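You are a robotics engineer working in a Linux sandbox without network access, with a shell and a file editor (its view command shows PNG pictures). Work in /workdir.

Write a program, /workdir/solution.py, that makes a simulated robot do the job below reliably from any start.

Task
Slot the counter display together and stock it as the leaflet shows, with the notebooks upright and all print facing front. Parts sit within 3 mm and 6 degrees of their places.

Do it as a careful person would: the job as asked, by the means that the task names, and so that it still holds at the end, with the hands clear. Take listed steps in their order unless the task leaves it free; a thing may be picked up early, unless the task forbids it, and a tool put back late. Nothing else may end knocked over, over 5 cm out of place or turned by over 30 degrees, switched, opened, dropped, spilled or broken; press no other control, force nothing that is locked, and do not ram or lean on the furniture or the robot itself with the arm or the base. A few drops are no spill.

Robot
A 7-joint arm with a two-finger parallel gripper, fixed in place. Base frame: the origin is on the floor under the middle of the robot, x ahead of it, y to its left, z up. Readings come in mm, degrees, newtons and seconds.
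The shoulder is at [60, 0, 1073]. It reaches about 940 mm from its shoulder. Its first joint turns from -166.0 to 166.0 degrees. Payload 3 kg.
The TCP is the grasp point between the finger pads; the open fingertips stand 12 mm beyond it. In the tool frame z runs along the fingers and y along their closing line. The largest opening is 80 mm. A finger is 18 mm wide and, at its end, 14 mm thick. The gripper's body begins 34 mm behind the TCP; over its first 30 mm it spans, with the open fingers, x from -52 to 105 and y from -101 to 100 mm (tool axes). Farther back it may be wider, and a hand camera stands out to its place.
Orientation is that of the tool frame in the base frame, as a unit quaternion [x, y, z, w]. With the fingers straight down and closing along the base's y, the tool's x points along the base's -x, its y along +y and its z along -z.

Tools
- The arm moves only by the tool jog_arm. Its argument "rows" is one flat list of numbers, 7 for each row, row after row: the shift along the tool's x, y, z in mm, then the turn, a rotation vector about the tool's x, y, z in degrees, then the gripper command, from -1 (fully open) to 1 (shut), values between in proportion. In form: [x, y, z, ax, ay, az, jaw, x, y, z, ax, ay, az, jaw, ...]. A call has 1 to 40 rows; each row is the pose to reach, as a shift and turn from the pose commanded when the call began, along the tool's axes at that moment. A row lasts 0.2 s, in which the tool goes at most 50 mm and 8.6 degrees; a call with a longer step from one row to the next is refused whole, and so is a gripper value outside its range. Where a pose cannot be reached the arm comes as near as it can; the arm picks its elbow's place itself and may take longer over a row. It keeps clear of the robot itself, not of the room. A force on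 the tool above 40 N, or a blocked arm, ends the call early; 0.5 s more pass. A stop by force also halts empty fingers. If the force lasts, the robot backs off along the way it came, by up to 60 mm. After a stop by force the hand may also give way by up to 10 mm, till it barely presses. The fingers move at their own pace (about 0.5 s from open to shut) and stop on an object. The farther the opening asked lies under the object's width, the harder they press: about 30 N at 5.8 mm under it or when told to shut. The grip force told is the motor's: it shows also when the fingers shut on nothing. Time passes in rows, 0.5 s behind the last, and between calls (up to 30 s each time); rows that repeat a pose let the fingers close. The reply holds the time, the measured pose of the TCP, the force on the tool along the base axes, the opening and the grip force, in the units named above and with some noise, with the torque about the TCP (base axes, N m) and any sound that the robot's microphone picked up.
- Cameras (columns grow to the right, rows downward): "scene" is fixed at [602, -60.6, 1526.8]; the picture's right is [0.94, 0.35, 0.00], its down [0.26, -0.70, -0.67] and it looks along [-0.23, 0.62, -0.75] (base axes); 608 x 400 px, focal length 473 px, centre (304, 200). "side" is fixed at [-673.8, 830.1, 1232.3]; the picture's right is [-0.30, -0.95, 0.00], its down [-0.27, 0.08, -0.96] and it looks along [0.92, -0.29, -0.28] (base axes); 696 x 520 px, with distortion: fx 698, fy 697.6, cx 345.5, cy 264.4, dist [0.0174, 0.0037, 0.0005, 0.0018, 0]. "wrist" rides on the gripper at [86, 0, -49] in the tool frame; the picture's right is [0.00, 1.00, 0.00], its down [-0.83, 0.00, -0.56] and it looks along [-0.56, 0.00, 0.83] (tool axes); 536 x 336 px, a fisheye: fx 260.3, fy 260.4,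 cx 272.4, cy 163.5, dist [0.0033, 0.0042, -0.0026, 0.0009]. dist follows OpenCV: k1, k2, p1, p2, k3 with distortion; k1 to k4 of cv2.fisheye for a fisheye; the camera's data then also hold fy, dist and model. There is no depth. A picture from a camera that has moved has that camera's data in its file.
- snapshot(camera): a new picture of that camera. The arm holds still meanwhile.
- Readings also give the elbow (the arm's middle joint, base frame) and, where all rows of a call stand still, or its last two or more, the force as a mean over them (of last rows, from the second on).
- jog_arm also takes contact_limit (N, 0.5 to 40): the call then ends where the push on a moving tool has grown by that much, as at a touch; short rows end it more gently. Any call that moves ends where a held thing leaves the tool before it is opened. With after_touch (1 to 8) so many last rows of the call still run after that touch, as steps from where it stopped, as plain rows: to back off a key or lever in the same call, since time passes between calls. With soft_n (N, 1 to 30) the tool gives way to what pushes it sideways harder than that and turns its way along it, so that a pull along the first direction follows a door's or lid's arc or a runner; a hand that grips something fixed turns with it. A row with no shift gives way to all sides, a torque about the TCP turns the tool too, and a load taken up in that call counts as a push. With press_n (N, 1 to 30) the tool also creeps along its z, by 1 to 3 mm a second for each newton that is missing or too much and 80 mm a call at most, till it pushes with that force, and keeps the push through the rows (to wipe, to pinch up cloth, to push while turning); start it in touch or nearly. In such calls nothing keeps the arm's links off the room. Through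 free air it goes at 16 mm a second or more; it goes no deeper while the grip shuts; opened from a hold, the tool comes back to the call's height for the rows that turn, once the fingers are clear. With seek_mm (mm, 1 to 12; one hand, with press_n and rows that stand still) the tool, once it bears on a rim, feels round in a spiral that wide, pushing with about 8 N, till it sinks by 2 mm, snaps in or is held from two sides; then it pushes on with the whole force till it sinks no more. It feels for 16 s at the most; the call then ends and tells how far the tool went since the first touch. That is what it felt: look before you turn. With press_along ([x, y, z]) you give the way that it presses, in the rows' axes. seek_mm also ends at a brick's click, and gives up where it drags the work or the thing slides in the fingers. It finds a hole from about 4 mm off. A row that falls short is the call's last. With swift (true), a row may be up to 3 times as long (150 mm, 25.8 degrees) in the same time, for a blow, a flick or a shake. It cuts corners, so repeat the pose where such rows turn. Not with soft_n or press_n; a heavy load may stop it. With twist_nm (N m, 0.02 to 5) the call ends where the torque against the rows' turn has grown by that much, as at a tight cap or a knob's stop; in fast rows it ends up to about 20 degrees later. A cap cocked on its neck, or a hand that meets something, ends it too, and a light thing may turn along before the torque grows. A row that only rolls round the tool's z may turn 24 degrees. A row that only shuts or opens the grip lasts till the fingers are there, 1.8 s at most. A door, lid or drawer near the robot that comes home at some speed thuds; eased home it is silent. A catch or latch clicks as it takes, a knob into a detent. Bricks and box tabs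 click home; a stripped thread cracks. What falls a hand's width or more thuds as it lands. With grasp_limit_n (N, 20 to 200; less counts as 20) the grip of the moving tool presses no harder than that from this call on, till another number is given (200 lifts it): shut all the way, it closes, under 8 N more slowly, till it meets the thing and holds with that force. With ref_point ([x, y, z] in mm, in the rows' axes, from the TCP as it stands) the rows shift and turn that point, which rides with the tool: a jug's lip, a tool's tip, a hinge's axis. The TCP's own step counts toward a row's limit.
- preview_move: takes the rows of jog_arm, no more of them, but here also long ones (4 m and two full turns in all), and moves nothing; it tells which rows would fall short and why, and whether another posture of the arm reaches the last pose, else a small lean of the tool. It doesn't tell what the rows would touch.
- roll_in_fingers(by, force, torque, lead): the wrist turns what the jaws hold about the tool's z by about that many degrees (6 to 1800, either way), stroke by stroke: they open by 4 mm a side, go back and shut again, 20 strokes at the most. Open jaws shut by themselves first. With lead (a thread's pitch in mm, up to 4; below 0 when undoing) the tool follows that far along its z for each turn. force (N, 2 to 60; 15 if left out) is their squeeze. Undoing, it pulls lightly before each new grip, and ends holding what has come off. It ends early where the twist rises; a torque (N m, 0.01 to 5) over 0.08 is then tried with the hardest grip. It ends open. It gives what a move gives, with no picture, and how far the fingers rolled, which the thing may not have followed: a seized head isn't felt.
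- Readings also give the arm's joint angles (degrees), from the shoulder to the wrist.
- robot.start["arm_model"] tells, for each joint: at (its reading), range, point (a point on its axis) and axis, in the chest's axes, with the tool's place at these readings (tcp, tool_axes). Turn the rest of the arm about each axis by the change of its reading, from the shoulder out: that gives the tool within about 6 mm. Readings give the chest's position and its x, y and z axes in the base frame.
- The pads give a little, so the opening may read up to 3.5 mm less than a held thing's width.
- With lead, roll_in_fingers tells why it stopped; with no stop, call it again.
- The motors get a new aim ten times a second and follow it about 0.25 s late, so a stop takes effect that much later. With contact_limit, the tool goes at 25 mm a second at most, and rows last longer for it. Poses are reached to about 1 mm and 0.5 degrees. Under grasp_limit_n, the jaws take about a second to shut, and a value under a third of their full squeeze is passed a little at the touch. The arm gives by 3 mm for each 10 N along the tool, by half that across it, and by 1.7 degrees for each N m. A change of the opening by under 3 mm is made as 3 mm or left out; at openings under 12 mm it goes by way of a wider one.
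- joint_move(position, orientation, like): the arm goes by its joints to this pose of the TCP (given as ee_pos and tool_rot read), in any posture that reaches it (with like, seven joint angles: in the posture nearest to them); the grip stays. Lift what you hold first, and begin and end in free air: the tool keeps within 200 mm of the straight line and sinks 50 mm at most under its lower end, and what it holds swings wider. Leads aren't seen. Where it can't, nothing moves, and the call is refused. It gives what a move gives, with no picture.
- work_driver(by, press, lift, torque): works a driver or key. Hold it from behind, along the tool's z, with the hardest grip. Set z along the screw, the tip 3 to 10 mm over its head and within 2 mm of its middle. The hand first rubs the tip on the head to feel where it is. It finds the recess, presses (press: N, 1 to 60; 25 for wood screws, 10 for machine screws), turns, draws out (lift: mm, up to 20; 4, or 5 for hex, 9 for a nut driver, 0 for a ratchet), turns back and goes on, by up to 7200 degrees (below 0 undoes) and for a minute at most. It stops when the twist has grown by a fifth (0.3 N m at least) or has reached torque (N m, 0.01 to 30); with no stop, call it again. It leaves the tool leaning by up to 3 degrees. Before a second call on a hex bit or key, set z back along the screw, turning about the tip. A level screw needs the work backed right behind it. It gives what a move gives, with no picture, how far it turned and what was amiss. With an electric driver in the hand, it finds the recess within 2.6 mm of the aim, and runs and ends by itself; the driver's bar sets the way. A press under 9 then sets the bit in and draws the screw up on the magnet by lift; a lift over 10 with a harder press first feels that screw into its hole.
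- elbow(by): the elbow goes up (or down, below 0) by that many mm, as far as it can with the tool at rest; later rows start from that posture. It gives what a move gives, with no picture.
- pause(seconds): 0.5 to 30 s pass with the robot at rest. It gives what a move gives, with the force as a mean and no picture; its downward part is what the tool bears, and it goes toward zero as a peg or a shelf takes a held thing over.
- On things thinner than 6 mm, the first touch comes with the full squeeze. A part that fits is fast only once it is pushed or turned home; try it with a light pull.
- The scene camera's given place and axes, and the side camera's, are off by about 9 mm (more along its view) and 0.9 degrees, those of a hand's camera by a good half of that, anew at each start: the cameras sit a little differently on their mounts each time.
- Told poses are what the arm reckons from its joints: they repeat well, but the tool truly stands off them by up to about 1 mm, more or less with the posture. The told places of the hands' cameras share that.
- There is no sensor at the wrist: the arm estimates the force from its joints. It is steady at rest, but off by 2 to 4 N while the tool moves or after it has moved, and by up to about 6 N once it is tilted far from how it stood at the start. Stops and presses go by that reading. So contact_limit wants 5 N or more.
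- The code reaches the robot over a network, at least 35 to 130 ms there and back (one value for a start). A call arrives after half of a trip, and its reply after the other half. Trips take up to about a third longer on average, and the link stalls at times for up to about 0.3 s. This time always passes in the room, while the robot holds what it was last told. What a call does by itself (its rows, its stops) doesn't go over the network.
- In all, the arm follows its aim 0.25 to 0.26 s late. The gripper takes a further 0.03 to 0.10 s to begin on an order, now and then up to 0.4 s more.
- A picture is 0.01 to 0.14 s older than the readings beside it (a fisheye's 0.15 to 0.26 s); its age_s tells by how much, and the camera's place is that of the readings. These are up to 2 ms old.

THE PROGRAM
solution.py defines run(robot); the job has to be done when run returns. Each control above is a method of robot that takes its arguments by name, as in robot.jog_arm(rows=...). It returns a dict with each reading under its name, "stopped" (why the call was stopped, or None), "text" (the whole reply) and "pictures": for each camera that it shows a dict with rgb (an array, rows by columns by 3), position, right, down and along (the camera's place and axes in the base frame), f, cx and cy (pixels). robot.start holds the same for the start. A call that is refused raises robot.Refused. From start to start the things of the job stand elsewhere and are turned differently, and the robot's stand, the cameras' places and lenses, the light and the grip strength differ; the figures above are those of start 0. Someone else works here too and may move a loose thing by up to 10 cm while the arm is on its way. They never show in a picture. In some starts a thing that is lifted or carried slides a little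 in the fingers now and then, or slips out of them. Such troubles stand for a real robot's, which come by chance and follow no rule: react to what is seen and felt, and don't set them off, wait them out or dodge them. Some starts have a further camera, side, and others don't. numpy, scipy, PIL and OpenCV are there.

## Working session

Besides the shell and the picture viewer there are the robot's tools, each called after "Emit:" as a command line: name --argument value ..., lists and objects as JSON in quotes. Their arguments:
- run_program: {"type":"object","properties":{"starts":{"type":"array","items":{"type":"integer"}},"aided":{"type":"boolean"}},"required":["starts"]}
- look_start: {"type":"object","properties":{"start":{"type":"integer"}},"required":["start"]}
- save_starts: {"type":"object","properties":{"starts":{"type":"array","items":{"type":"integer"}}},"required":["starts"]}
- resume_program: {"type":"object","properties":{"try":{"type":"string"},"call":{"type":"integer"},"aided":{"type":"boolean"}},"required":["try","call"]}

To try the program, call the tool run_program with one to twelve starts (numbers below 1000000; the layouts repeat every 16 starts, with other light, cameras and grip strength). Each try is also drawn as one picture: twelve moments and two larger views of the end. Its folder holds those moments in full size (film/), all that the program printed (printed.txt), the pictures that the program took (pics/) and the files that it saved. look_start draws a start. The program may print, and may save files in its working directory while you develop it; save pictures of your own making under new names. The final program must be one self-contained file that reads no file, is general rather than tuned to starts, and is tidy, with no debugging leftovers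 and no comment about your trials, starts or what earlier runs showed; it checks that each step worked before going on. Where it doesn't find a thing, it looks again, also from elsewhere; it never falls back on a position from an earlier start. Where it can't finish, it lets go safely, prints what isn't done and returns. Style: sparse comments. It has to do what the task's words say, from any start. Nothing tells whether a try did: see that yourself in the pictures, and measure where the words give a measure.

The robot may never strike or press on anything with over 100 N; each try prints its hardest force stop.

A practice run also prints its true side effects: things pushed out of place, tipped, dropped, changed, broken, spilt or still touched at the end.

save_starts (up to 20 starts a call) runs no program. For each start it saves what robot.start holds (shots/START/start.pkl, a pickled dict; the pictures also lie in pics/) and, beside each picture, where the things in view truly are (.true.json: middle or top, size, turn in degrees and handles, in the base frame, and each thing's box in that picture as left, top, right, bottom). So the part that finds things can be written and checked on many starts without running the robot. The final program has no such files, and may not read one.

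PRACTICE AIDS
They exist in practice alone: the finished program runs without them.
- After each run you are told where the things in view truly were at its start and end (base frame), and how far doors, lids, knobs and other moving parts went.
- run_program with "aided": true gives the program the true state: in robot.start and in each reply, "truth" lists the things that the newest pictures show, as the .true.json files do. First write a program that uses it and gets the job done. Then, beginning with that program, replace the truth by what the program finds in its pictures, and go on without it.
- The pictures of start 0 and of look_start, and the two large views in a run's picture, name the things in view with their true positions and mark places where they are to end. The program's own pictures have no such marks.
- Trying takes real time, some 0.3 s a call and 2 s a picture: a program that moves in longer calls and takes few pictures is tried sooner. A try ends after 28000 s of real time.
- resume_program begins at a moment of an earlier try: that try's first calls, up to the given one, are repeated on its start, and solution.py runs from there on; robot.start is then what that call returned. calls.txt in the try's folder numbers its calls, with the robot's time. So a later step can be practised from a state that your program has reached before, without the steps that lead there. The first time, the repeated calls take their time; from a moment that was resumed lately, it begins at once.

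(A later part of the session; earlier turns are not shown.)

```bash
cd /workdir; sed -n 1720,2000p solution.py
```

```text
STEEPEST = 68.0
ROLL = 24.0
LEDGE = 6.0  # a pad ends so far behind the TCP, and the finger steps back there


def tilt_of(hand):
    return np.degrees(np.arccos(np.clip(-hand[2, 2], -1, 1)))


def weight_centre(part):
    return outline_and_face(part)[1].mean(0)


def on_table(part, m):
    return shifted(m, z=TABLE - carry(m, part.corners)[:, 2].min())


def laid_flat(part, m):
    """The pose in which a part would lie on the table below m."""
    level = pose(carry(m, part.middle), np.degrees(np.cross(m[:3, 1] * np.sign(m[2, 1]), (0, 0, 1))))
    return on_table(part, level @ pose(-carry(m, part.middle)) @ m)


def glide(part, start, goal, step, rubbing=0):
    """The poses of a part that slides from start to goal at one height.

    Fingertips turn a part only while it moves along, so it goes to and fro to cover rubbing mm for each degree.
    """
    a, b = carry(start, part.middle), carry(goal, part.middle)
    turn, length = heading(goal @ inverse(start)), np.linalg.norm((b - a)[:2])
    strokes = np.ceil(max(rubbing * abs(turn) - length, 0) / 48)
    turned = np.linspace(0, 1, int(max(length + 48 * strokes, 2 * abs(turn)) / step) + 2)
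    ahead = 1 - np.abs(1 - np.abs(turned + 7.6 / max(length, 12) * np.arcsin(np.sin(2 * np.pi * strokes * turned))))
    return [standing(*a + (b - a) * (s, s, 0), turn * t) @ pose(-a) @ start for s, t in zip(ahead, turned)]


def overlaps(bodies, points):
    for body in bodies:
        local = carry(inverse(body.world), points)
        local = local[((local > body.corners.min(0)) & (local < body.corners.max(0))).all(1)]
        if (np.einsum("ni,spi->nsp", local, body.planes[..., :3]) + body.planes[..., 3] < 0).all(2).any():
            return True
    return False


def unjam(scene, part):
    """Corrects the pose of a part that seems to reach into something else."""
    others, points = scene.others(part), np.vstack(outline_and_face(part, 200))
    for shift in sorted(itertools.product(np.arange(-6, 6.1, 1.5), repeat=3), key=np.linalg.norm):
        if not overlaps(others, carry(shifted(part.world, *shift), points)):
            part.local = shifted(part.local, *shift)
            return


def stances(part):
    """The poses in which a part can stand on an edge, with its weight over the origin; upright comes first."""
    found = []
    for angle in (0, 90, -90):
        m = pose(turn=(0, angle, 0)) @ pose(-weight_centre(part))
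        x, _, z = carry(m, part.corners).T
        foot = x[z < z.min() + 0.1]
        if foot.min() < -5 and foot.max() > 5 and z.min() > -70:
            found.append(shifted(m, z=-z.min()))
    return found


def face_holds(part):
    """Holds on a part's faces, from all round its outline."""
    holds, (_, face) = [], outline_and_face(part, 400)
    for angle, side in itertools.product(range(0, 360, 15), (1, -1)):
        turn = pose(turn=(0, angle, 0)) @ grasp(0, 0, side)
        if tilt_of(part.world @ turn) > STEEPEST:
            continue
        flat, skin = (carry(inverse(turn), points) for points in (face, part.skin))
        away = flat - flat[:, None]
        depth = np.where(np.abs(away[..., 0]) < 30, -away[..., 2], 0).max(1)
        covered = ((np.abs(away[..., 0]) < 10) & (np.abs(away[..., 2] - 2) < 10)).sum(1)
        spots = np.flatnonzero((depth < 26) & (covered > 0.6 * covered.max()))
        chosen = []
        for k in sorted(spots, key=lambda k: np.linalg.norm(flat[k] - flat.mean(0))):
            if all(np.linalg.norm(flat[k] - flat[j]) > 22 or flat[k, 2] < flat[j, 2] - 9 for j in chosen):
                if box_distance((skin - flat[k])[:, None], HAND_BOXES[:, 0], HAND_BOXES[:, 1]) > 4:
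                    chosen.append(k)
        holds += [shifted(turn, *face[k]) for k in chosen]
    return holds


def edge_holds(part):
    """Holds across a part, on two edges, with the fingertips level with its lower face or a little beyond."""
    (lo, hi), (outline, _) = (part.slab.min(0), part.slab.max(0)), outline_and_face(part, 400)
    across, along = (0, 2) if (hi - lo)[0] < (hi - lo)[2] else (2, 0)
    if (hi - lo)[across] > 77:
        return []
    rims = [outline[np.abs(outline[:, across] - end) < 1.2, along] for end in (outline[:, across].min(), outline[:, across].max())]
    first, last = max(rim.min() for rim in rims) + 9, min(rim.max() for rim in rims) - 9
    holds = []
    for at, side, beyond in itertools.product(np.linspace(first, last, int((last - first) / 15) + 2), (1, -1), (4, -0.6)):
        hold = pose((lo + hi) / 2)
        hold[:3, 1], hold[:3, 2] = side * np.eye(3)[across], (0, -np.sign(part.world[2, 1]), 0)
        hold[:3, 0], hold[along, 3] = np.cross(hold[:3, 1], hold[:3, 2]), at
        holds.append(hold @ pose((0, 0, (hi - lo)[1] / 2 + beyond - FINGERTIP)))
    return holds


def press_holds(part):
    """Ways to set both fingertips on a lying part round its weight's centre: the hand's pose on it and the opening."""
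    up, centre, size, holds = np.sign(part.world[2, 1]), weight_centre(part), np.ptp(part.slab, axis=0), []
    face = cKDTree(outline_and_face(part, 400)[1])
    for axis, side, share, tilt, x, z in itertools.product(
            (0, 2), (1, -1), (1, 0.6), (0, 25, -25, 45, -45), (0, 25, -25, 50, -50), (0, 12, -12)):
        opening, line = np.clip(share * size[axis] - 34, 0, 80), side * np.eye(3)[axis]
        hold = pose(centre + (x, up * size[1] / 2, z))
        hold[:3, :3] = np.c_[np.cross(line, (0, -up, 0)), line, (0, -up, 0)]
        tips = centre + (x, 0, z) + np.outer((-1, 1), line * (opening / 2 + 7))
        hold = hold @ pose(turn=(0, tilt, 0)) @ pose((9 * np.sign(tilt), 0, -FINGERTIP))
        if face.query(tips)[0].max() < 5 and abs(x) < 0.3 * size[0] and tilt_of(part.world @ hold) < 50:
            holds.append((abs(tilt) + tilt_of(part.world @ hold) + abs(x) + 2 * abs(z) - opening / 2, hold, opening))
    return [option[1:] for option in sorted(holds, key=lambda option: option[0])]


def backed(part, hold):
    """A hold drawn back until the fingertips are clear of the part."""
    x, _, z = carry(inverse(hold), part.skin).T
    return hold @ pose((0, 0, z[np.abs(x) < 12].min() - FINGERTIP - 10))


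def scoop_way(part, side, overhang):
    """For a part that juts over the table's edge: how a rolled hand gets the ledge behind one pad under its top,
    how it goes on from there, shutting, until the part lies between the pads, and the hold that results."""
    up, (_, front, _), (_, back, top) = np.sign(part.world[2, 1]), part.slab.min(0), part.slab.max(0)
    rim, reach = part.slab[part.slab[:, 2] > top - 0.1, 0], min(overhang - 9.5, 11)
    hold = grasp((rim.min() + rim.max()) / 2, top - reach - LEDGE, side, (front + back) / 2)
    heel = np.array([0, up * (up * part.corners[part.corners[:, 2] < 5, 1]).min(), 0])
    rest = (hold[0, 3], front if up > 0 else back, top - reach)
    angles = np.linspace(0, 90 - ROLL - np.degrees(np.arcsin(part.world[2, 2])), 24)
    raised = [part.world @ pose(heel, (-up * angle, 0, 0)) @ pose(-heel) for angle in angles]
    askew = np.radians(angles[::-1])
    openings = ((LEDGE + FINGERTIP) * np.sin(askew) + back - front + np.interp(angles, (10, 27), (7.5, 0))) / np.cos(askew)
    last = raised[-1] @ hold
    across = np.sign(last[2, 1]) * last[:3, 1]
    arc = [shifted(last, *carry(m, rest) + opening / 2 * across + LEDGE * last[:3, 2] - last[:3, 3])
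           for m, opening in zip(raised, openings)]
    outside = shifted(arc[0], *(reach + 16) * part.world[:3, 2] - (0, 0, 3))
    return [shifted(outside, z=45), outside, shifted(arc[0], z=-3)], arc, openings, hold


class Rescuer(Handler):
    """Brings a part that has slipped out of the fingers into a pose where it can be taken as usual."""

    def __init__(self, robot):
        super().__init__(robot)
        self.tried, self.views = [], []

    def recheck(self, views):
        """Updates the bases that the views show well; tells whether they all stood where they were."""
        unmoved = True
        for base in self.scene.bases[:3]:
            before = base.world[:3, 3]
            view = min(views, key=lambda v: np.linalg.norm(v.project(before) - v.centre))
            if np.linalg.norm(view.project(before) - view.centre) < 130 and not self.track(view, base, enough=0.5):
                find(self.scene, views, base)
            unmoved &= np.linalg.norm(base.world[:3, 3] - before) < 6
        return unmoved

    def find_fallen(self, part):
        expected = part.local is not None
        last = part.world if expected else self.arm.last_held
        centre = carry(last, part.middle)
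        self.arm.last_held = last
        for turn, out in ((0, 0), (0, -110), (14, 0), (-14, 0), (0, 110)):
            spot = polar(bearing(centre) + turn, radius(centre) + out, TABLE)
            part.put(None, None)
            self.views = self.look_round(spot)
            self.recheck(self.views)
            if expected:
                part.local, expected = last, False
                support = fit_loose(self.scene, self.views, part)
                if support > 0.72:
                    return settle(self.scene, self.views, part, support)
            if find_loose(self.scene, self.views, part, shifted(last, *(spot - centre)[:2])):
                found = carry(part.world, part.middle)
                if np.linalg.norm((found - spot)[:2]) > 70:
                    self.views = self.look_round(found)
                    settle(self.scene, self.views, part, fit_loose(self.scene, self.views, part))
                return
        raise Lost(f"the {part.name} has fallen and is nowhere to be seen")

    def survey_edge(self):
        """Measures the table's front edge from above the table, where its side does not show."""
        edge, lo, hi = self.scene.table
        views = [self.look_from(edge @ pointing_down((x, -70, 340), yaw, -25)) for x, yaw in ((-250, -180), (100, 0), (350, 0))]
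        self.scene.table = fit_edge(views, edge, ((9, 1, 3), (2, 0.3, 2))), lo, hi

    def come_to(self, goal):
        self.travel(goal)
        if not self.recheck([self.arm.look()]):
            raise Trouble("something has been moved")
        self.descend(goal)

    def come_close(self, part, goal):
        """Comes to goal and checks that the loose part is still there."""
        self.come_to(goal)
        view, believed = self.arm.look(), part.local
        support = fit_loose(self.scene, [view], part, np.full(6, 2.0), (4, 2, 1))
        part.local = believed
        if support < 0.5:
            self.doubt(part)
        return view

    # ------------------------------------------------------------ room

    def loose_opening(self, part, hold):
        return min(width(part, hold) + 16, 80)

    def hold_clearance(self, part, hold, cloud):
        """The room for the hand as it comes to a hold, shuts on it or leaves it."""
        hands, opening = [part.world @ h for h in (hold, backed(part, hold))], self.loose_opening(part, hold)
        states = [(hand, opening) for hand in hands] + [(hands[0], width(part, hold) + 3)]
        gap = min(2 * finger_clearance(hand, jaws, cloud) + 2 for hand, jaws in states)
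        return min(gap, way_clearance(hands, cloud, enough=0)) if gap > 0 else gap

    def way_free(self, part, hold):
        cloud, load = self.cloud(part), (part, inverse(hold))
        lifted = shifted(part.world @ hold, z=self.lift_for(part))
        return (way_clearance([part.world @ hold, lifted], cloud) > 1 and way_out(lifted, self.height(load), cloud, load)[1] > -1
                and way_out(part.world @ backed(part, hold), self.height(), cloud)[1] > 1)

    def pick_clearance(self, part, hold):
        gap = super().pick_clearance(part, hold)
        return gap if part.parent else min(gap, self.hold_clearance(part, hold, self.cloud(part, 0)))

    def floor_plan(self, part):
        """A function that tells how far points are from other things, seen from above."""
        tree = cKDTree(self.cloud(part, 0)[:, :2])
        return lambda points: tree.query(points[..., :2])[0]

    def free_spots(self, part, stance):
        """Places on the table where a part could stand like this, the better ones first."""
        x, here = carry(stance, part.corners)[:, 0], part.world[:3, 3]
        spots = np.array([standing(*polar(bearing(here) + turn, r, TABLE), yaw) for turn in np.arange(-75, 75, 2.5)
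                          for r in range(380, 730, 25) for yaw in range(0, 360, 20)])
        points = spots[:, None, :3, 3] + spots[:, None, :3, 0] * np.linspace(x.min(), x.max(), 7)[:, None]
        room = np.minimum(self.floor_plan(part)(points), table_margin(self.scene.table, points) - 50).min(1)
        variety = np.random.default_rng(0).uniform(0, 15, len(room))
        merit = room.clip(0, 55) - 0.04 * np.linalg.norm(spots[:, :3, 3] - here, axis=1) + variety
        return [spots[k] @ stance for k in np.argsort(-merit)[:400] if room[k] > 14]

    def edge_spots(self, step, up):
        """Places where a part could lie, with the face towards up * y on top, and be scooped from the table's edge."""
        part, (edge, lo, hi) = step.part, self.scene.table
        room, top, spots = self.floor_plan(part), part.slab[:, 2].max(), []
        overhang = min(top - weight_centre(part)[2] - 5, 26)
        for x in np.arange(lo[0] + 140, hi[0] - 140, 20):
            spot = on_table(part, edge @ pose((x, overhang - top, 0), (-90, 0, 0)) @ standing(0, 0, 0, 90 + 90 * up))
            gap = room(carry(spot, part.skin)).min()
            if gap > 5:
                spots.append((min(gap, 30) - abs(radius(carry(edge, (x, 0, 0))) - 540) / 8, spot))
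        spots.sort(key=lambda option: -option[0])
        errors = (-4, 4, 0), (4, 4, 0)
        return [spot for _, spot in spots
                if all(self.supposing(part, shifted(spot, *edge[:3, :3] @ e), self.scoop_plan, step) for e in errors)]

    def supposing(self, part, where, test, *arguments):
        """What test gives with the part lying loose at where."""
        before = part.parent, part.local, self.arm.held
        part.parent, part.local, self.arm.held = None, where, None
        result = test(*arguments)
        part.parent, part.local, self.arm.held = before
        return result

    # ------------------------------------------------------------ taking it up and setting it down

    def take(self, part, hold):
        if part.parent:
            return super().take(part, hold)
        arm = self.arm
        arm.grip(self.loose_opening(part, hold))
        views = self.views + [self.come_close(part, part.world @ backed(part, hold))]
        settle(self.scene, views, part, fit_loose(self.scene, views, part, (2, 2, 2, 2, 2, 2), (3, 2, 1)))
        arm.move(part.world @ backed(part, hold), step=10)
```

```bash
cd /workdir; sed -n 2000,2302p solution.py
```

```text
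        arm.move(part.world @ backed(part, hold), step=10)
        if not arm.feel(part.world @ hold, force=7, step=2) and np.linalg.norm((arm.pose - part.world @ hold)[:3, 3]) > 2:
            arm.move(part.world @ backed(part, hold), step=10)
            raise Trouble(f"the fingers met something at the {part.name}")
        self.close_on(part, hold)

    def homeward(self, part, turn=np.eye(4)):
        holder, rest = self.homes[part]
        if part is self.scene.header:
            return Step(part, holder, rest @ turn, 32, (0, 10), [])
        return Step(part, holder, rest @ turn, 16, (0, -4.4 - part.corners[:, 1].max()), [], "slot")

    def destinations(self, step):
        """Kinds of places for a part, the more useful first: for each, which holds suit it and the places."""
        part = step.part

        def upright_in(stance):
            return lambda hold: abs(hold[1, 1]) > 0.9 and tilt_of(stance @ hold) < STEEPEST

        def can_go_on(spot):
            return self.supposing(part, spot, self.choose, step)[0] > 3

        seats = [self.homeward(part, turn) for turn in (np.eye(4), HALF_TURN)] + [step] * (part is self.scene.header)
        yield upright_in(np.eye(4)), lambda: seats
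        for stance in stances(part)[:1]:
            yield upright_in(stance), lambda: filter(can_go_on, self.free_spots(part, stance))
        for up in (1, -1):
            yield lambda hold: -up * hold[1, 2] > 0.9, lambda: self.edge_spots(step, up)
        for stance in stances(part)[1:]:
            yield upright_in(stance), lambda: self.free_spots(part, stance)

    def fits(self, part, hold, place):
        """Whether the hand can bring the part to a place, which is a step or a pose on the table."""
        if isinstance(place, Step):
            return self.place_clearance(place, hold) > 1.5
        return self.supposing(part, shifted(place, z=self.overreach(place @ hold)),
                              lambda: self.hold_clearance(part, hold, self.cloud(part, 0)) > 3 and self.way_free(part, hold))

    @staticmethod
    def overreach(hand):
        """How far the fingertips of a hand that points down would reach into the table."""
        return max(TABLE + 0.6 + FINGERTIP - hand[2, 3], 0)

    def place_for(self, step, holds):
        """The first of the holds that suits the most useful kind of place, and such a place."""
        part = step.part
        for suits, places in self.destinations(step):
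            usable = list(itertools.islice((h for h in holds if suits(h) and (part.parent or self.way_free(part, h))), 10))
            for place, hold in itertools.product(itertools.islice(places(), 12) if usable else (), usable):
                if self.fits(part, hold, place):
                    return hold, place

    def regrasp_plan(self, step):
        part, cloud, options = step.part, self.cloud(step.part, 0), []
        for hold in face_holds(part) + edge_holds(part):
            gap = self.hold_clearance(part, hold, cloud) if tilt_of(part.world @ hold) < STEEPEST else 0
            if gap > 1.5:
                lever = np.linalg.norm((hold[:3, 3] - weight_centre(part))[::2])
                tilts = tilt_of(part.world @ hold) ** 2 + min(tilt_of(hold), 90) ** 2
                depth = hold[1, 2] * (hold[1, 3] - part.middle[1])
                options.append((tilts / 2500 + lever / 100 - min(gap, 6) / 8 - depth / 8, hold))
        plan = self.place_for(step, [hold for _, hold in sorted(options, key=lambda option: option[0])])
        return plan and plan[:1]

    def regrasp(self, part, hold):
        self.take(part, hold)
        self.arm.move(shifted(self.arm.pose, z=self.lift_for(part)), step=8)

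    def put_down(self, step):
        """Sets the held part down where it can be taken again."""
        arm, part = self.arm, step.part
        hold, place = self.place_for(step, [inverse(part.local)]) or (None, self.homeward(part))
        if isinstance(place, Step):
            return self.place(place)
        self.come_to(shifted(place @ hold, z=SLACK + 10))
        if width(part, hold) > 20:
            arm.feel(shifted(place @ hold, z=self.overreach(place @ hold) + 0.5), step=3)
        else:
            arm.sound(shifted(place @ hold, z=-5))
        arm.held = None
        arm.grip(self.loose_opening(part, hold))
        part.put(None, place)
        arm.move(arm.pose @ inverse(hold) @ backed(part, hold), step=8)

    # ------------------------------------------------------------ a part that lies flat

    def scoop_plan(self, step):
        part = step.part
        lying, cloud = inverse(self.scene.table[0]) @ part.world, self.cloud(part, 0) + (0, 0, 35)
        overhang = carry(lying, grasp(0, part.slab[:, 2].max(), 1)[:3, 3])[1]
        if lying[1, 2] < 0.985 or lying[2, 3] > 10 or not 14 < overhang < 45:
            return None
        for side in (1, -1):
            plan = way, arc, openings, _ = scoop_way(part, side, overhang)
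            hands = [shifted(hand, z=35) for hand in way + arc]  # beyond the edge the hand may go below the table's top
            if (min(finger_clearance(hand, opening, cloud) for hand, opening in zip(hands, [openings[0]] * 3 + [*openings])) > 2
                    and way_clearance(hands, cloud, enough=3) > 3 and way_out(way[0], self.height(), self.cloud(part))[1] > 3):
                return plan

    def scoop(self, part, way, arc, openings, hold):
        arm = self.arm
        arm.grip(openings[0])
        self.come_close(part, way[0])
        arm.move(*way[1:], step=6)
        openings = openings - np.linspace(0, 4, len(arc))
        for _ in range(3):  # the arm stops whenever the part shifts between the fingers
            reached = np.argmin([np.linalg.norm(hand - arm.pose) for hand in arc])
            if arm.follow(arc[reached:], openings[reached:]):
                break
        part.put(None, arm.pose @ inverse(hold))
        self.close_on(part, hold)
        arm.move(shifted(arm.pose, z=self.lift_for(part)), step=8)

    def glides_freely(self, part, goal):
        others, face = self.scene.others(part), outline_and_face(part, 400)[1]
        way = glide(part, part.world, goal, 8)[1:] + [goal]
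        return not any(overlaps(others, carry(shifted(m, z=1.5), face)) for m in way[::-1])

    def nearby_goals(self, part):
        """Places to which a lying part could be slid without turning it."""
        now, centre, flat = part.world, weight_centre(part), laid_flat(part, part.world)
        base = min(self.scene.bases[:3], key=lambda base: np.linalg.norm(base.world[:3, 3] - carry(now, centre)))
        for distance, turn in itertools.product((30, 60, 90, 130, 180, 240, 320), range(0, 360, 30)):
            shift = distance * (base.world @ standing(0, 0, 0, turn))[:3, 0]
            goal = shifted(flat, *shift)
            if not self.glides_freely(part, goal):
                goal = shifted(now, *shift)
                x, y, _ = np.abs(carry(inverse(base.world) @ goal, centre))
                if base is self.scene.plinth or turn % 180 or max(x, y) > 98 or not self.glides_freely(part, goal):
                    continue
            if table_margin(self.scene.table, carry(goal, centre)) > 35:
                yield goal

    def slide_goals(self, step):
        """Where a lying part should be slid to: the table's edge, or else a place from which it can get further."""
        part, now = step.part, step.part.world
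        spots = [spot for spot in self.edge_spots(step, np.sign(now[2, 1])) if np.abs(twist(inverse(now) @ spot)).max() > 7]

        def leads_on():
            return self.regrasp_plan(step) or part.world[2, 3] < TABLE + 9 and any(self.glides_freely(part, m) for m in spots)

        if abs((now - laid_flat(part, now))[2, 3]) < 3 and abs(now[2, 1]) > 0.99:
            yield from (spot for spot in spots if self.glides_freely(part, spot))
        yield from (goal for goal in self.nearby_goals(part) if self.supposing(part, goal, leads_on))

    def slides(self, part, goals):
        """The ways to slide a part to those of the goals for which the hand has room: hold, opening and goal."""
        cloud = self.cloud(part, 0)
        holds = [(hold, opening) for hold, opening in press_holds(part) if clearance(part.world @ hold, cloud) > 2]
        for goal in goals if holds else ():
            way = glide(part, part.world, goal, 30) + [goal]
            for hold, opening in holds:
                hands = [m @ hold for m in way]
                if (table_margin(self.scene.table, carry(goal @ hold, (0, 0, FINGERTIP))) > 4
                        and way_clearance(hands, cloud, enough=2) > 2
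                        and min(finger_clearance(shifted(hand, z=3), opening, cloud) for hand in hands) > 1
                        and all(way_out(shifted(hand, z=20), self.height(), cloud)[1] > 1 for hand in (hands[0], hands[-1]))):
                    yield hold, opening, goal
                    break

    def slide_plan(self, step):
        return next(self.slides(step.part, itertools.islice(self.slide_goals(step), 12)), None)

    def slide(self, part, hold, opening, goal):
        """Drags a lying part along under the fingertips."""
        arm, start = self.arm, part.world
        arm.grip(opening)
        self.come_close(part, shifted(start @ hold, z=20))
        arm.feel(shifted(start @ hold, z=1), step=3)
        rubbing = np.radians(0.35 * np.sum(np.ptp(part.slab, axis=0) ** 2) / (opening / 2 + 7))
        way = [m @ hold for m in glide(part, start, goal, 2 if abs((goal - start)[2, 3]) > 5 else 4, min(rubbing, 7))]
        for stretch in [way[:1] * 6] + [way[k:k + 25] for k in range(0, len(way), 25)]:
            here = arm.pose
            level = [shifted(hand, z=(here - hand)[2, 3]) for hand in stretch]
            if not arm.follow(level, press_n=8, press_along=(-here[2, :3]).tolist()):
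                break
        part.put(None, arm.pose @ inverse(hold))
        arm.move(shifted(arm.pose, z=20), step=6)

    # ------------------------------------------------------------ the rescue

    def is_ready(self, step):
        """Whether a fallen part can be taken as usual; one that stands in a groove counts as its holder's again."""
        part = step.part
        if tilt_of(part.world @ DOWN) > 40:
            return False
        for holder, y, turn in itertools.product(self.scene.bases[1:3], GROOVES, (np.eye(4), HALF_TURN)):
            local = inverse(holder.world) @ part.world
            seat = standing(local[0, 3], y, 8) @ turn
            off = twist(inverse(seat) @ local)
            if abs(local[0, 3]) < 100 and np.abs(off[:3]).max() < 3 and np.abs(off[3:]).max() < 6:
                part.put(holder, seat)
                part.local = local
                return True
        return self.choose(step)[0] > 1.5

    def direct_tactic(self, step):
        """What to do next with a fallen part, and the plan for that. What has been tried often comes last."""
        planners = {self.scoop: self.scoop_plan, self.regrasp: self.regrasp_plan, self.slide: self.slide_plan}
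        for action in sorted(planners, key=lambda action: self.tried.count((step, action)) // 3):
            plan = planners[action](step)
            if plan:
                return action, (step.part, *plan)

    def tactic(self, step):
        """Like direct_tactic, but it may first take a detour, or sliding the plinth or a holder out of the way."""
        part = step.part
        unjam(self.scene, part)
        tactic = self.direct_tactic(step)
        if tactic:
            return tactic
        for plan in self.slides(part, self.nearby_goals(part)):
            if self.supposing(part, plan[-1], self.direct_tactic, step):
                return self.slide, (part, *plan)
        aloft = carry(part.world, part.corners)[:, 2].min() > TABLE + 4
        bases = [base for base in self.scene.bases[:3] if not (aloft and np.linalg.norm((base.world - part.world)[:2, 3]) < 150)]
        moves = sorted(itertools.product(bases, (70, 130, 200), range(0, 360, 45)), key=lambda move: move[1])
        move = self.helpful_move(moves, lambda: self.direct_tactic(step))
        if move:
            return self.drag, move
        raise Lost(f"the {part.name} has fallen where the fingers cannot take it")

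    def rescue(self, step):
        """Brings a part that is held badly, or has fallen, to where it can be taken as usual."""
        part = step.part
        while sum(other is step for other, _ in self.tried) < 20:
            if self.arm.held:
                self.put_down(step)
                if part.parent is step.base:
                    return
            self.find_fallen(part)
            if self.is_home(step) or self.is_ready(step):
                return
            if not self.tried:
                self.survey_edge()
            action, plan = self.tactic(step)
            self.tried.append((step, action))
            action(*plan)
        raise Lost(f"the {part.name} does not stand up")


# ---------------------------------------------------------------- the job

class Job(Rescuer):
    def retry(self, action, *arguments):
        for tries_left in range(9, -1, -1):
            try:
                return action(*arguments)
            except Trouble as trouble:
                if not tries_left:
                    raise
                print("Trying again:", trouble)

    def install(self, step):
        scene, part = self.scene, step.part
        if self.arm.held or part.parent is None:
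            self.rescue(step)
        if part is scene.boards[2] and part.parent is scene.board_holder and part.local[1, 3] > 0 and abs(part.local[0, 3]) < 70:
            self.draw_out(step)
        if part.parent is not step.base:
            self.transfer(step)
        self.confirm(step)
        if part is scene.header:
            self.stand_up(step)
        self.done.append(part)

    def displaced_holders(self):
        return [holder for holder, where in self.dragged.items()
                if holder is not self.scene.plinth and np.linalg.norm((holder.local - where)[:3, 3]) > 30]

    def let_go(self):
        """Sets down what is still held, wherever that can be done, and takes the hand away."""
        arm = self.arm
        with contextlib.suppress(Trouble):
            if arm.held:
                self.put_down(next(step for step in self.steps if step.part is arm.held))
        with contextlib.suppress(Trouble):
            if arm.held:
                arm.sound(shifted(arm.pose, z=TABLE + FINGERTIP - arm.pose[2, 3]))
                arm.held.put(None, None)
                arm.held = None
                arm.grip(min(arm.opening + 16, 80))
        with contextlib.suppress(Trouble):
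            self.rise()

    def run(self):
        try:
            self.survey()
            for step in self.steps:
                self.retry(self.install, step)
            for holder in self.displaced_holders():
                self.retry(self.drag, holder, self.dragged[holder])
        except (Trouble, Lost) as trouble:
            print("Stopped:", trouble)
        self.let_go()
        missing = [step.part.name for step in self.steps if step.part not in self.done]
        missing += [f"putting the {holder.name} back" for holder in self.displaced_holders()]
        if missing:
            print("Not done:", ", ".join(missing))


def run(robot):
    Job(robot).run()
```

```bash
cd /workdir; sed -n 888,1116p solution.py
```

```text
# ---------------------------------------------------------------- moving

DOWN = np.diag([-1.0, 1, -1, 1])
STRETCH = 706.0
SLACK = 30.0  # room kept under a carried part, in case it slides down in the fingers
HAND_BOXES = np.array([
    [(-28, -101, -107), (28, 101, -34)],   # body
    [(-55, -25, -85), (-28, 25, -45)],
    [(75, -18, -82), (113, 18, -44)],      # camera
    [(28, -15, -95), (95, 15, -68)],
    [(-48, -90, -165), (48, 90, -107)],    # last link
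], float)
FINGER_BOXES = np.array([[(-9, 0, -6), (9, 14, 12)], [(-9, 8, -21), (9, 21, -6)], [(-10, 16, -40), (10, 27, -21)]], float)
FINGERTIP = 12.2


class Trouble(Exception):
    """A step went wrong; it may be tried again."""


class Lost(Exception):
    """A part is beyond help."""


def pointing_down(position, yaw, lean=0.0):
    """A hand pose whose camera looks towards yaw; lean swings the fingers that way."""
    return standing(*position, yaw) @ pose(turn=(0, -lean, 0)) @ DOWN


def coordinates(hand):
    """Azimuth, radius, height, yaw from the azimuth, and tilt: smooth to move in for this arm."""
    axis = np.cross((0, 0, -1), hand[:3, 2])
    tilt = unit(axis) * np.degrees(np.arctan2(np.linalg.norm(axis), -hand[2, 2]))
    yaw, azimuth = heading(pose(turn=-tilt) @ hand @ DOWN), bearing(hand[:3, 3])
    return np.r_[azimuth, radius(hand[:3, 3]), hand[2, 3], wrap(yaw - azimuth - 45) + 45,
                 carry(standing(0, 0, 0, -yaw), tilt)[:2]]


def from_coordinates(c):
    return standing(*polar(*c[:3]), c[0] + c[3]) @ pose(turn=(c[4], c[5], 0)) @ DOWN


def between(start, goal, step, eased=False):
    """Poses from start (left out) to goal, at most step mm or a fifth as many degrees apart."""
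    a, b = coordinates(start), coordinates(goal)
    d = b - a
    length = np.linalg.norm([np.radians(d[0]) * max(a[1], b[1]), d[1], d[2]])
    count = max(1, int(np.ceil(max(length / step, np.linalg.norm([d[0] + d[3], d[4], d[5]]) * 5 / step))))
    speeds = np.r_[0.3, 0.7, np.ones(count - 2), 0.7, 0.3] if eased and count > 2 else np.ones(count)
    return [from_coordinates(a + d * share) for share in np.cumsum(speeds) / speeds.sum()]


def links(hand):
    """Where the flange, wrist and elbow would be with the elbow up."""
    axis = hand[:3, 2]
    flange = hand[:3, 3] - 207 * axis
    forearm = flange - SHOULDER
    for _ in range(3):
        wrist = flange - 88 * unit(forearm - forearm @ axis * axis)
        span, way = np.linalg.norm(wrist - SHOULDER), unit(wrist - SHOULDER)
        along = (327 ** 2 - 393 ** 2 + span ** 2) / (2 * span)
        elbow = SHOULDER + along * way + np.sqrt(max(327 ** 2 - along ** 2, 0)) * unit((0, 0, 1) - way[2] * way)
        forearm = wrist - elbow
    return flange, wrist, elbow


def in_reach(hand):
    flange, wrist, _ = links(hand)
    x, y, _ = (wrist - flange) @ hand[:3, :3]
    turns = wrap(np.degrees(np.arctan2(y, x)) - 45), coordinates(hand)[3] - 45
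    outward = np.degrees(np.arcsin(hand[:2, 2] @ unit((flange - SHOULDER)[:2])))  # the wrist bends back only a little
    return np.linalg.norm(wrist - SHOULDER) < STRETCH and np.abs(turns).max() < 154 and radius(flange) > 190 + 6 * outward


def pulled_in(hand):
    """The pose, drawn towards the robot as far as the arm's length asks."""
    c = coordinates(hand)
    while np.linalg.norm(links(from_coordinates(c))[1] - SHOULDER) > STRETCH - 12 and c[1] > 300:
        c[1] -= 2
    return from_coordinates(c)


def crossing(start, goal):
    """A way through the free air above the things that stays within reach."""
    return [pulled_in(hand) for hand in between(start, goal, 38, eased=True)]


def box_distance(points, lo, hi):
    out = np.maximum(lo - points, points - hi)
    return (np.linalg.norm(out.clip(0), axis=-1) + out.max(-1).clip(None, 0)).min(initial=99)


def lowest(frame, boxes):
    return frame[2, 3] + (boxes * frame[2, :3]).min(1).sum(1).min()


def finger_clearance(hand, opening, cloud):
    """How far the fingers stay from the points; they may touch the table."""
    points = carry(inverse(hand), cloud[np.linalg.norm(cloud - hand[:3, 3], axis=1) < 120])
    points[:, 1] = np.abs(points[:, 1]) - opening / 2
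    tips = np.array([[(-9, -opening / 2 - 14, 0), (9, opening / 2 + 14, FINGERTIP)]])
    return min(box_distance(points[:, None], FINGER_BOXES[:, 0], FINGER_BOXES[:, 1]), 3 * (lowest(hand, tips) - TABLE + 2))


def clearance(hand, cloud, load=None):
    """How far the hand, the wrist and a load (body, pose in the hand) stay from the points and the table."""
    near = cloud[np.linalg.norm(cloud - hand[:3, 3], axis=1) < 380]
    gaps = [box_distance(carry(inverse(hand), near)[:, None], HAND_BOXES[:, 0], HAND_BOXES[:, 1])]
    for a, b in itertools.pairwise(links(hand)):
        along = ((near - a) @ (b - a) / ((b - a) @ (b - a))).clip(0, 1)
        gaps.append(np.linalg.norm(near - a - along[:, None] * (b - a), axis=1).min(initial=999) - 62)
    gaps.append(lowest(hand, HAND_BOXES) - TABLE)
    gaps.append(min(links(hand)[0][2], links(hand)[1][2]) - 62 - TABLE)
    if load:
        body, local = load
        gaps.append(box_distance(carry(inverse(hand @ local), near), body.corners.min(0) - (0, 0, SLACK), body.corners.max(0)) + 4)
    return min(gaps)


def way_clearance(poses, cloud, load=None, enough=-99):
    least = 99
    for hand in [poses[0]] + [h for a, b in itertools.pairwise(poses) for h in between(a, b, 16)]:
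        least = min(least, clearance(hand, cloud, load) if in_reach(hand) else -99)
        if least <= enough:
            break
    return least


def way_out(low, height, cloud, load=None):
    """The clearest way from a pose among the things up to the travelling height, and its clearance."""
    wanted = min(clearance(low, cloud, load) - 1, 18)
    best, best_gap = [low], -99
    sidesteps = [(0, 0)] + [(d, a) for d in (35, 70, 110) for a in range(0, 360, 45)]
    for distance, angle in sidesteps:
        a = np.radians(coordinates(low)[[0, 3]].sum() + angle)
        aside = shifted(low, distance * np.cos(a), distance * np.sin(a))
        top = pulled_in(shifted(aside, z=max(height - low[2, 3], 0)))
        way = [low] + [aside] * (distance > 0) + [top]
        gap = way_clearance(way, cloud, load, best_gap + 3)
        if gap > best_gap + 3:
            best, best_gap = way, gap
        if best_gap >= wanted:
            break
    return best, best_gap


class Arm:
    def __init__(self, robot):
        self.robot, self.reading = robot, robot.start
        self.lens, self.fix, self.jaw = Lens(), np.eye(4), -1.0
        self.held = self.last_held = None
        self.mount = inverse(self.read_pose()) @ View(robot.start["pictures"]["wrist"], self.lens, None, 0).told

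    def read_pose(self):
        m = pose(self.reading["ee_pos"])
        m[:3, :3] = Rotation.from_quat(self.reading["tool_rot"]).as_matrix()
        return m

    @property
    def pose(self):
        """The hand's pose, made to agree with the camera's in the last picture."""
        return self.read_pose() @ self.fix

    @property
    def opening(self):
        return self.reading["opening"]

    def look(self):
        view = View(self.robot.snapshot(camera="wrist")["pictures"]["wrist"], self.lens, None, self.opening)
        view.hand, view.read = view.told @ inverse(self.mount), self.read_pose()
        self.fix = inverse(view.read) @ view.hand
        return view

    def follow(self, poses, openings=(), **options):
        """Runs through the poses, the last of them with the given openings; tells whether nothing stopped the arm."""
        jaws = [self.jaw] * (len(poses) - len(openings)) + [1 - opening / 40 for opening in openings]
        while poses:
            here = self.pose
            turned = [abs((coordinates(p) - coordinates(here))[[0, 3]].sum()) > 150 for p in poses[:39]]
            count = turned.index(True) if any(turned) else len(turned)
            rows = [np.r_[twist(inverse(here) @ p), jaw] for p, jaw in zip(poses[:count], jaws)]
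            self.jaw, poses, jaws = jaws[count - 1], poses[count:], jaws[count:]
            self.reading = self.robot.jog_arm(rows=np.ravel(rows + rows[-1:]).tolist(), **options)
            stopped = self.reading["stopped"]
            if self.held and "left the tool" in (stopped or ""):
                self.grip(0)
            if self.held and self.opening < 1.5:
                part, self.held = self.held, None
                self.last_held = self.pose @ part.local
                part.put(None, None)
                raise Trouble(f"the {part.name} has slipped out of the fingers")
            if stopped or "out of reach" in self.reading["text"]:
                return False
        return True

    def sweep(self, poses):
        if self.follow(poses):
            return
        if self.reading["stopped"]:
            raise Trouble(self.reading["stopped"])
        self.raise_elbow()
        raise Trouble("the arm fell short")

    def move(self, *goals, step=40):
        self.sweep([p for a, b in itertools.pairwise((self.pose,) + goals) for p in between(a, b, step, eased=True)])

    def feel(self, *goals, force=6, step=1.5):
        """Moves slowly until something is touched; tells whether the goal was reached without a touch."""
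        way = [p for a, b in itertools.pairwise((self.pose,) + goals) for p in between(a, b, step)]
        return self.follow(way, contact_limit=force)

    def sound(self, goal):
        """Like feel, but a touch counts only if it is felt twice in the same place."""
        last = self.pose + np.inf
        while not self.feel(goal):
            if np.linalg.norm((self.pose - last)[:3, 3]) < 1.5:
                return False
            last = self.pose
        return True

    def raise_elbow(self):
        if abs(self.reading["joint angles"][2]) > 35:
            self.reading = self.robot.elbow(by=300)

    def grip(self, opening):
        self.jaw = 1 - opening / 40
        self.reading = self.robot.jog_arm(rows=[0, 0, 0, 0, 0, 0, self.jaw] * 3)
```

```bash
cd /workdir; grep -n "Refused" solution.py dev/p*.py; grep -l -i "refused" runs/*/calls.txt | head; grep -c . runs/046_start3018/calls.txt; grep -n -i -E "slip|left the tool" runs/046_start3018/calls.txt | head; sed -n 1,5p runs/046_start3018/calls.txt | cut -c1-250; cat dev/build.py
```

```text
375
1 1.5 s jog_arm
2 3.3 s jog_arm
3 6.6 s jog_arm
4 6.7 s snapshot
5 9.4 s jog_arm
import sys,os,re
D=os.path.dirname(os.path.abspath(__file__))
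s=''.join(open(D+'/'+f).read() for f in sorted(os.listdir(D)) if re.match(r'p\d_.*\.py$',f))
if sys.argv[1:]==['final']:
    s=''.join(l for l in s.splitlines(True) if not l.rstrip().endswith('#D'))
else:
    s+=open(D+'/hooks.txt').read()
    for f in sys.argv[1:]: s+='\n'+open(D+'/'+f).read()
compile(s,'solution.py','exec')
open('/workdir/solution.py','w').write(s); print(len(s.splitlines()),'lines')
```

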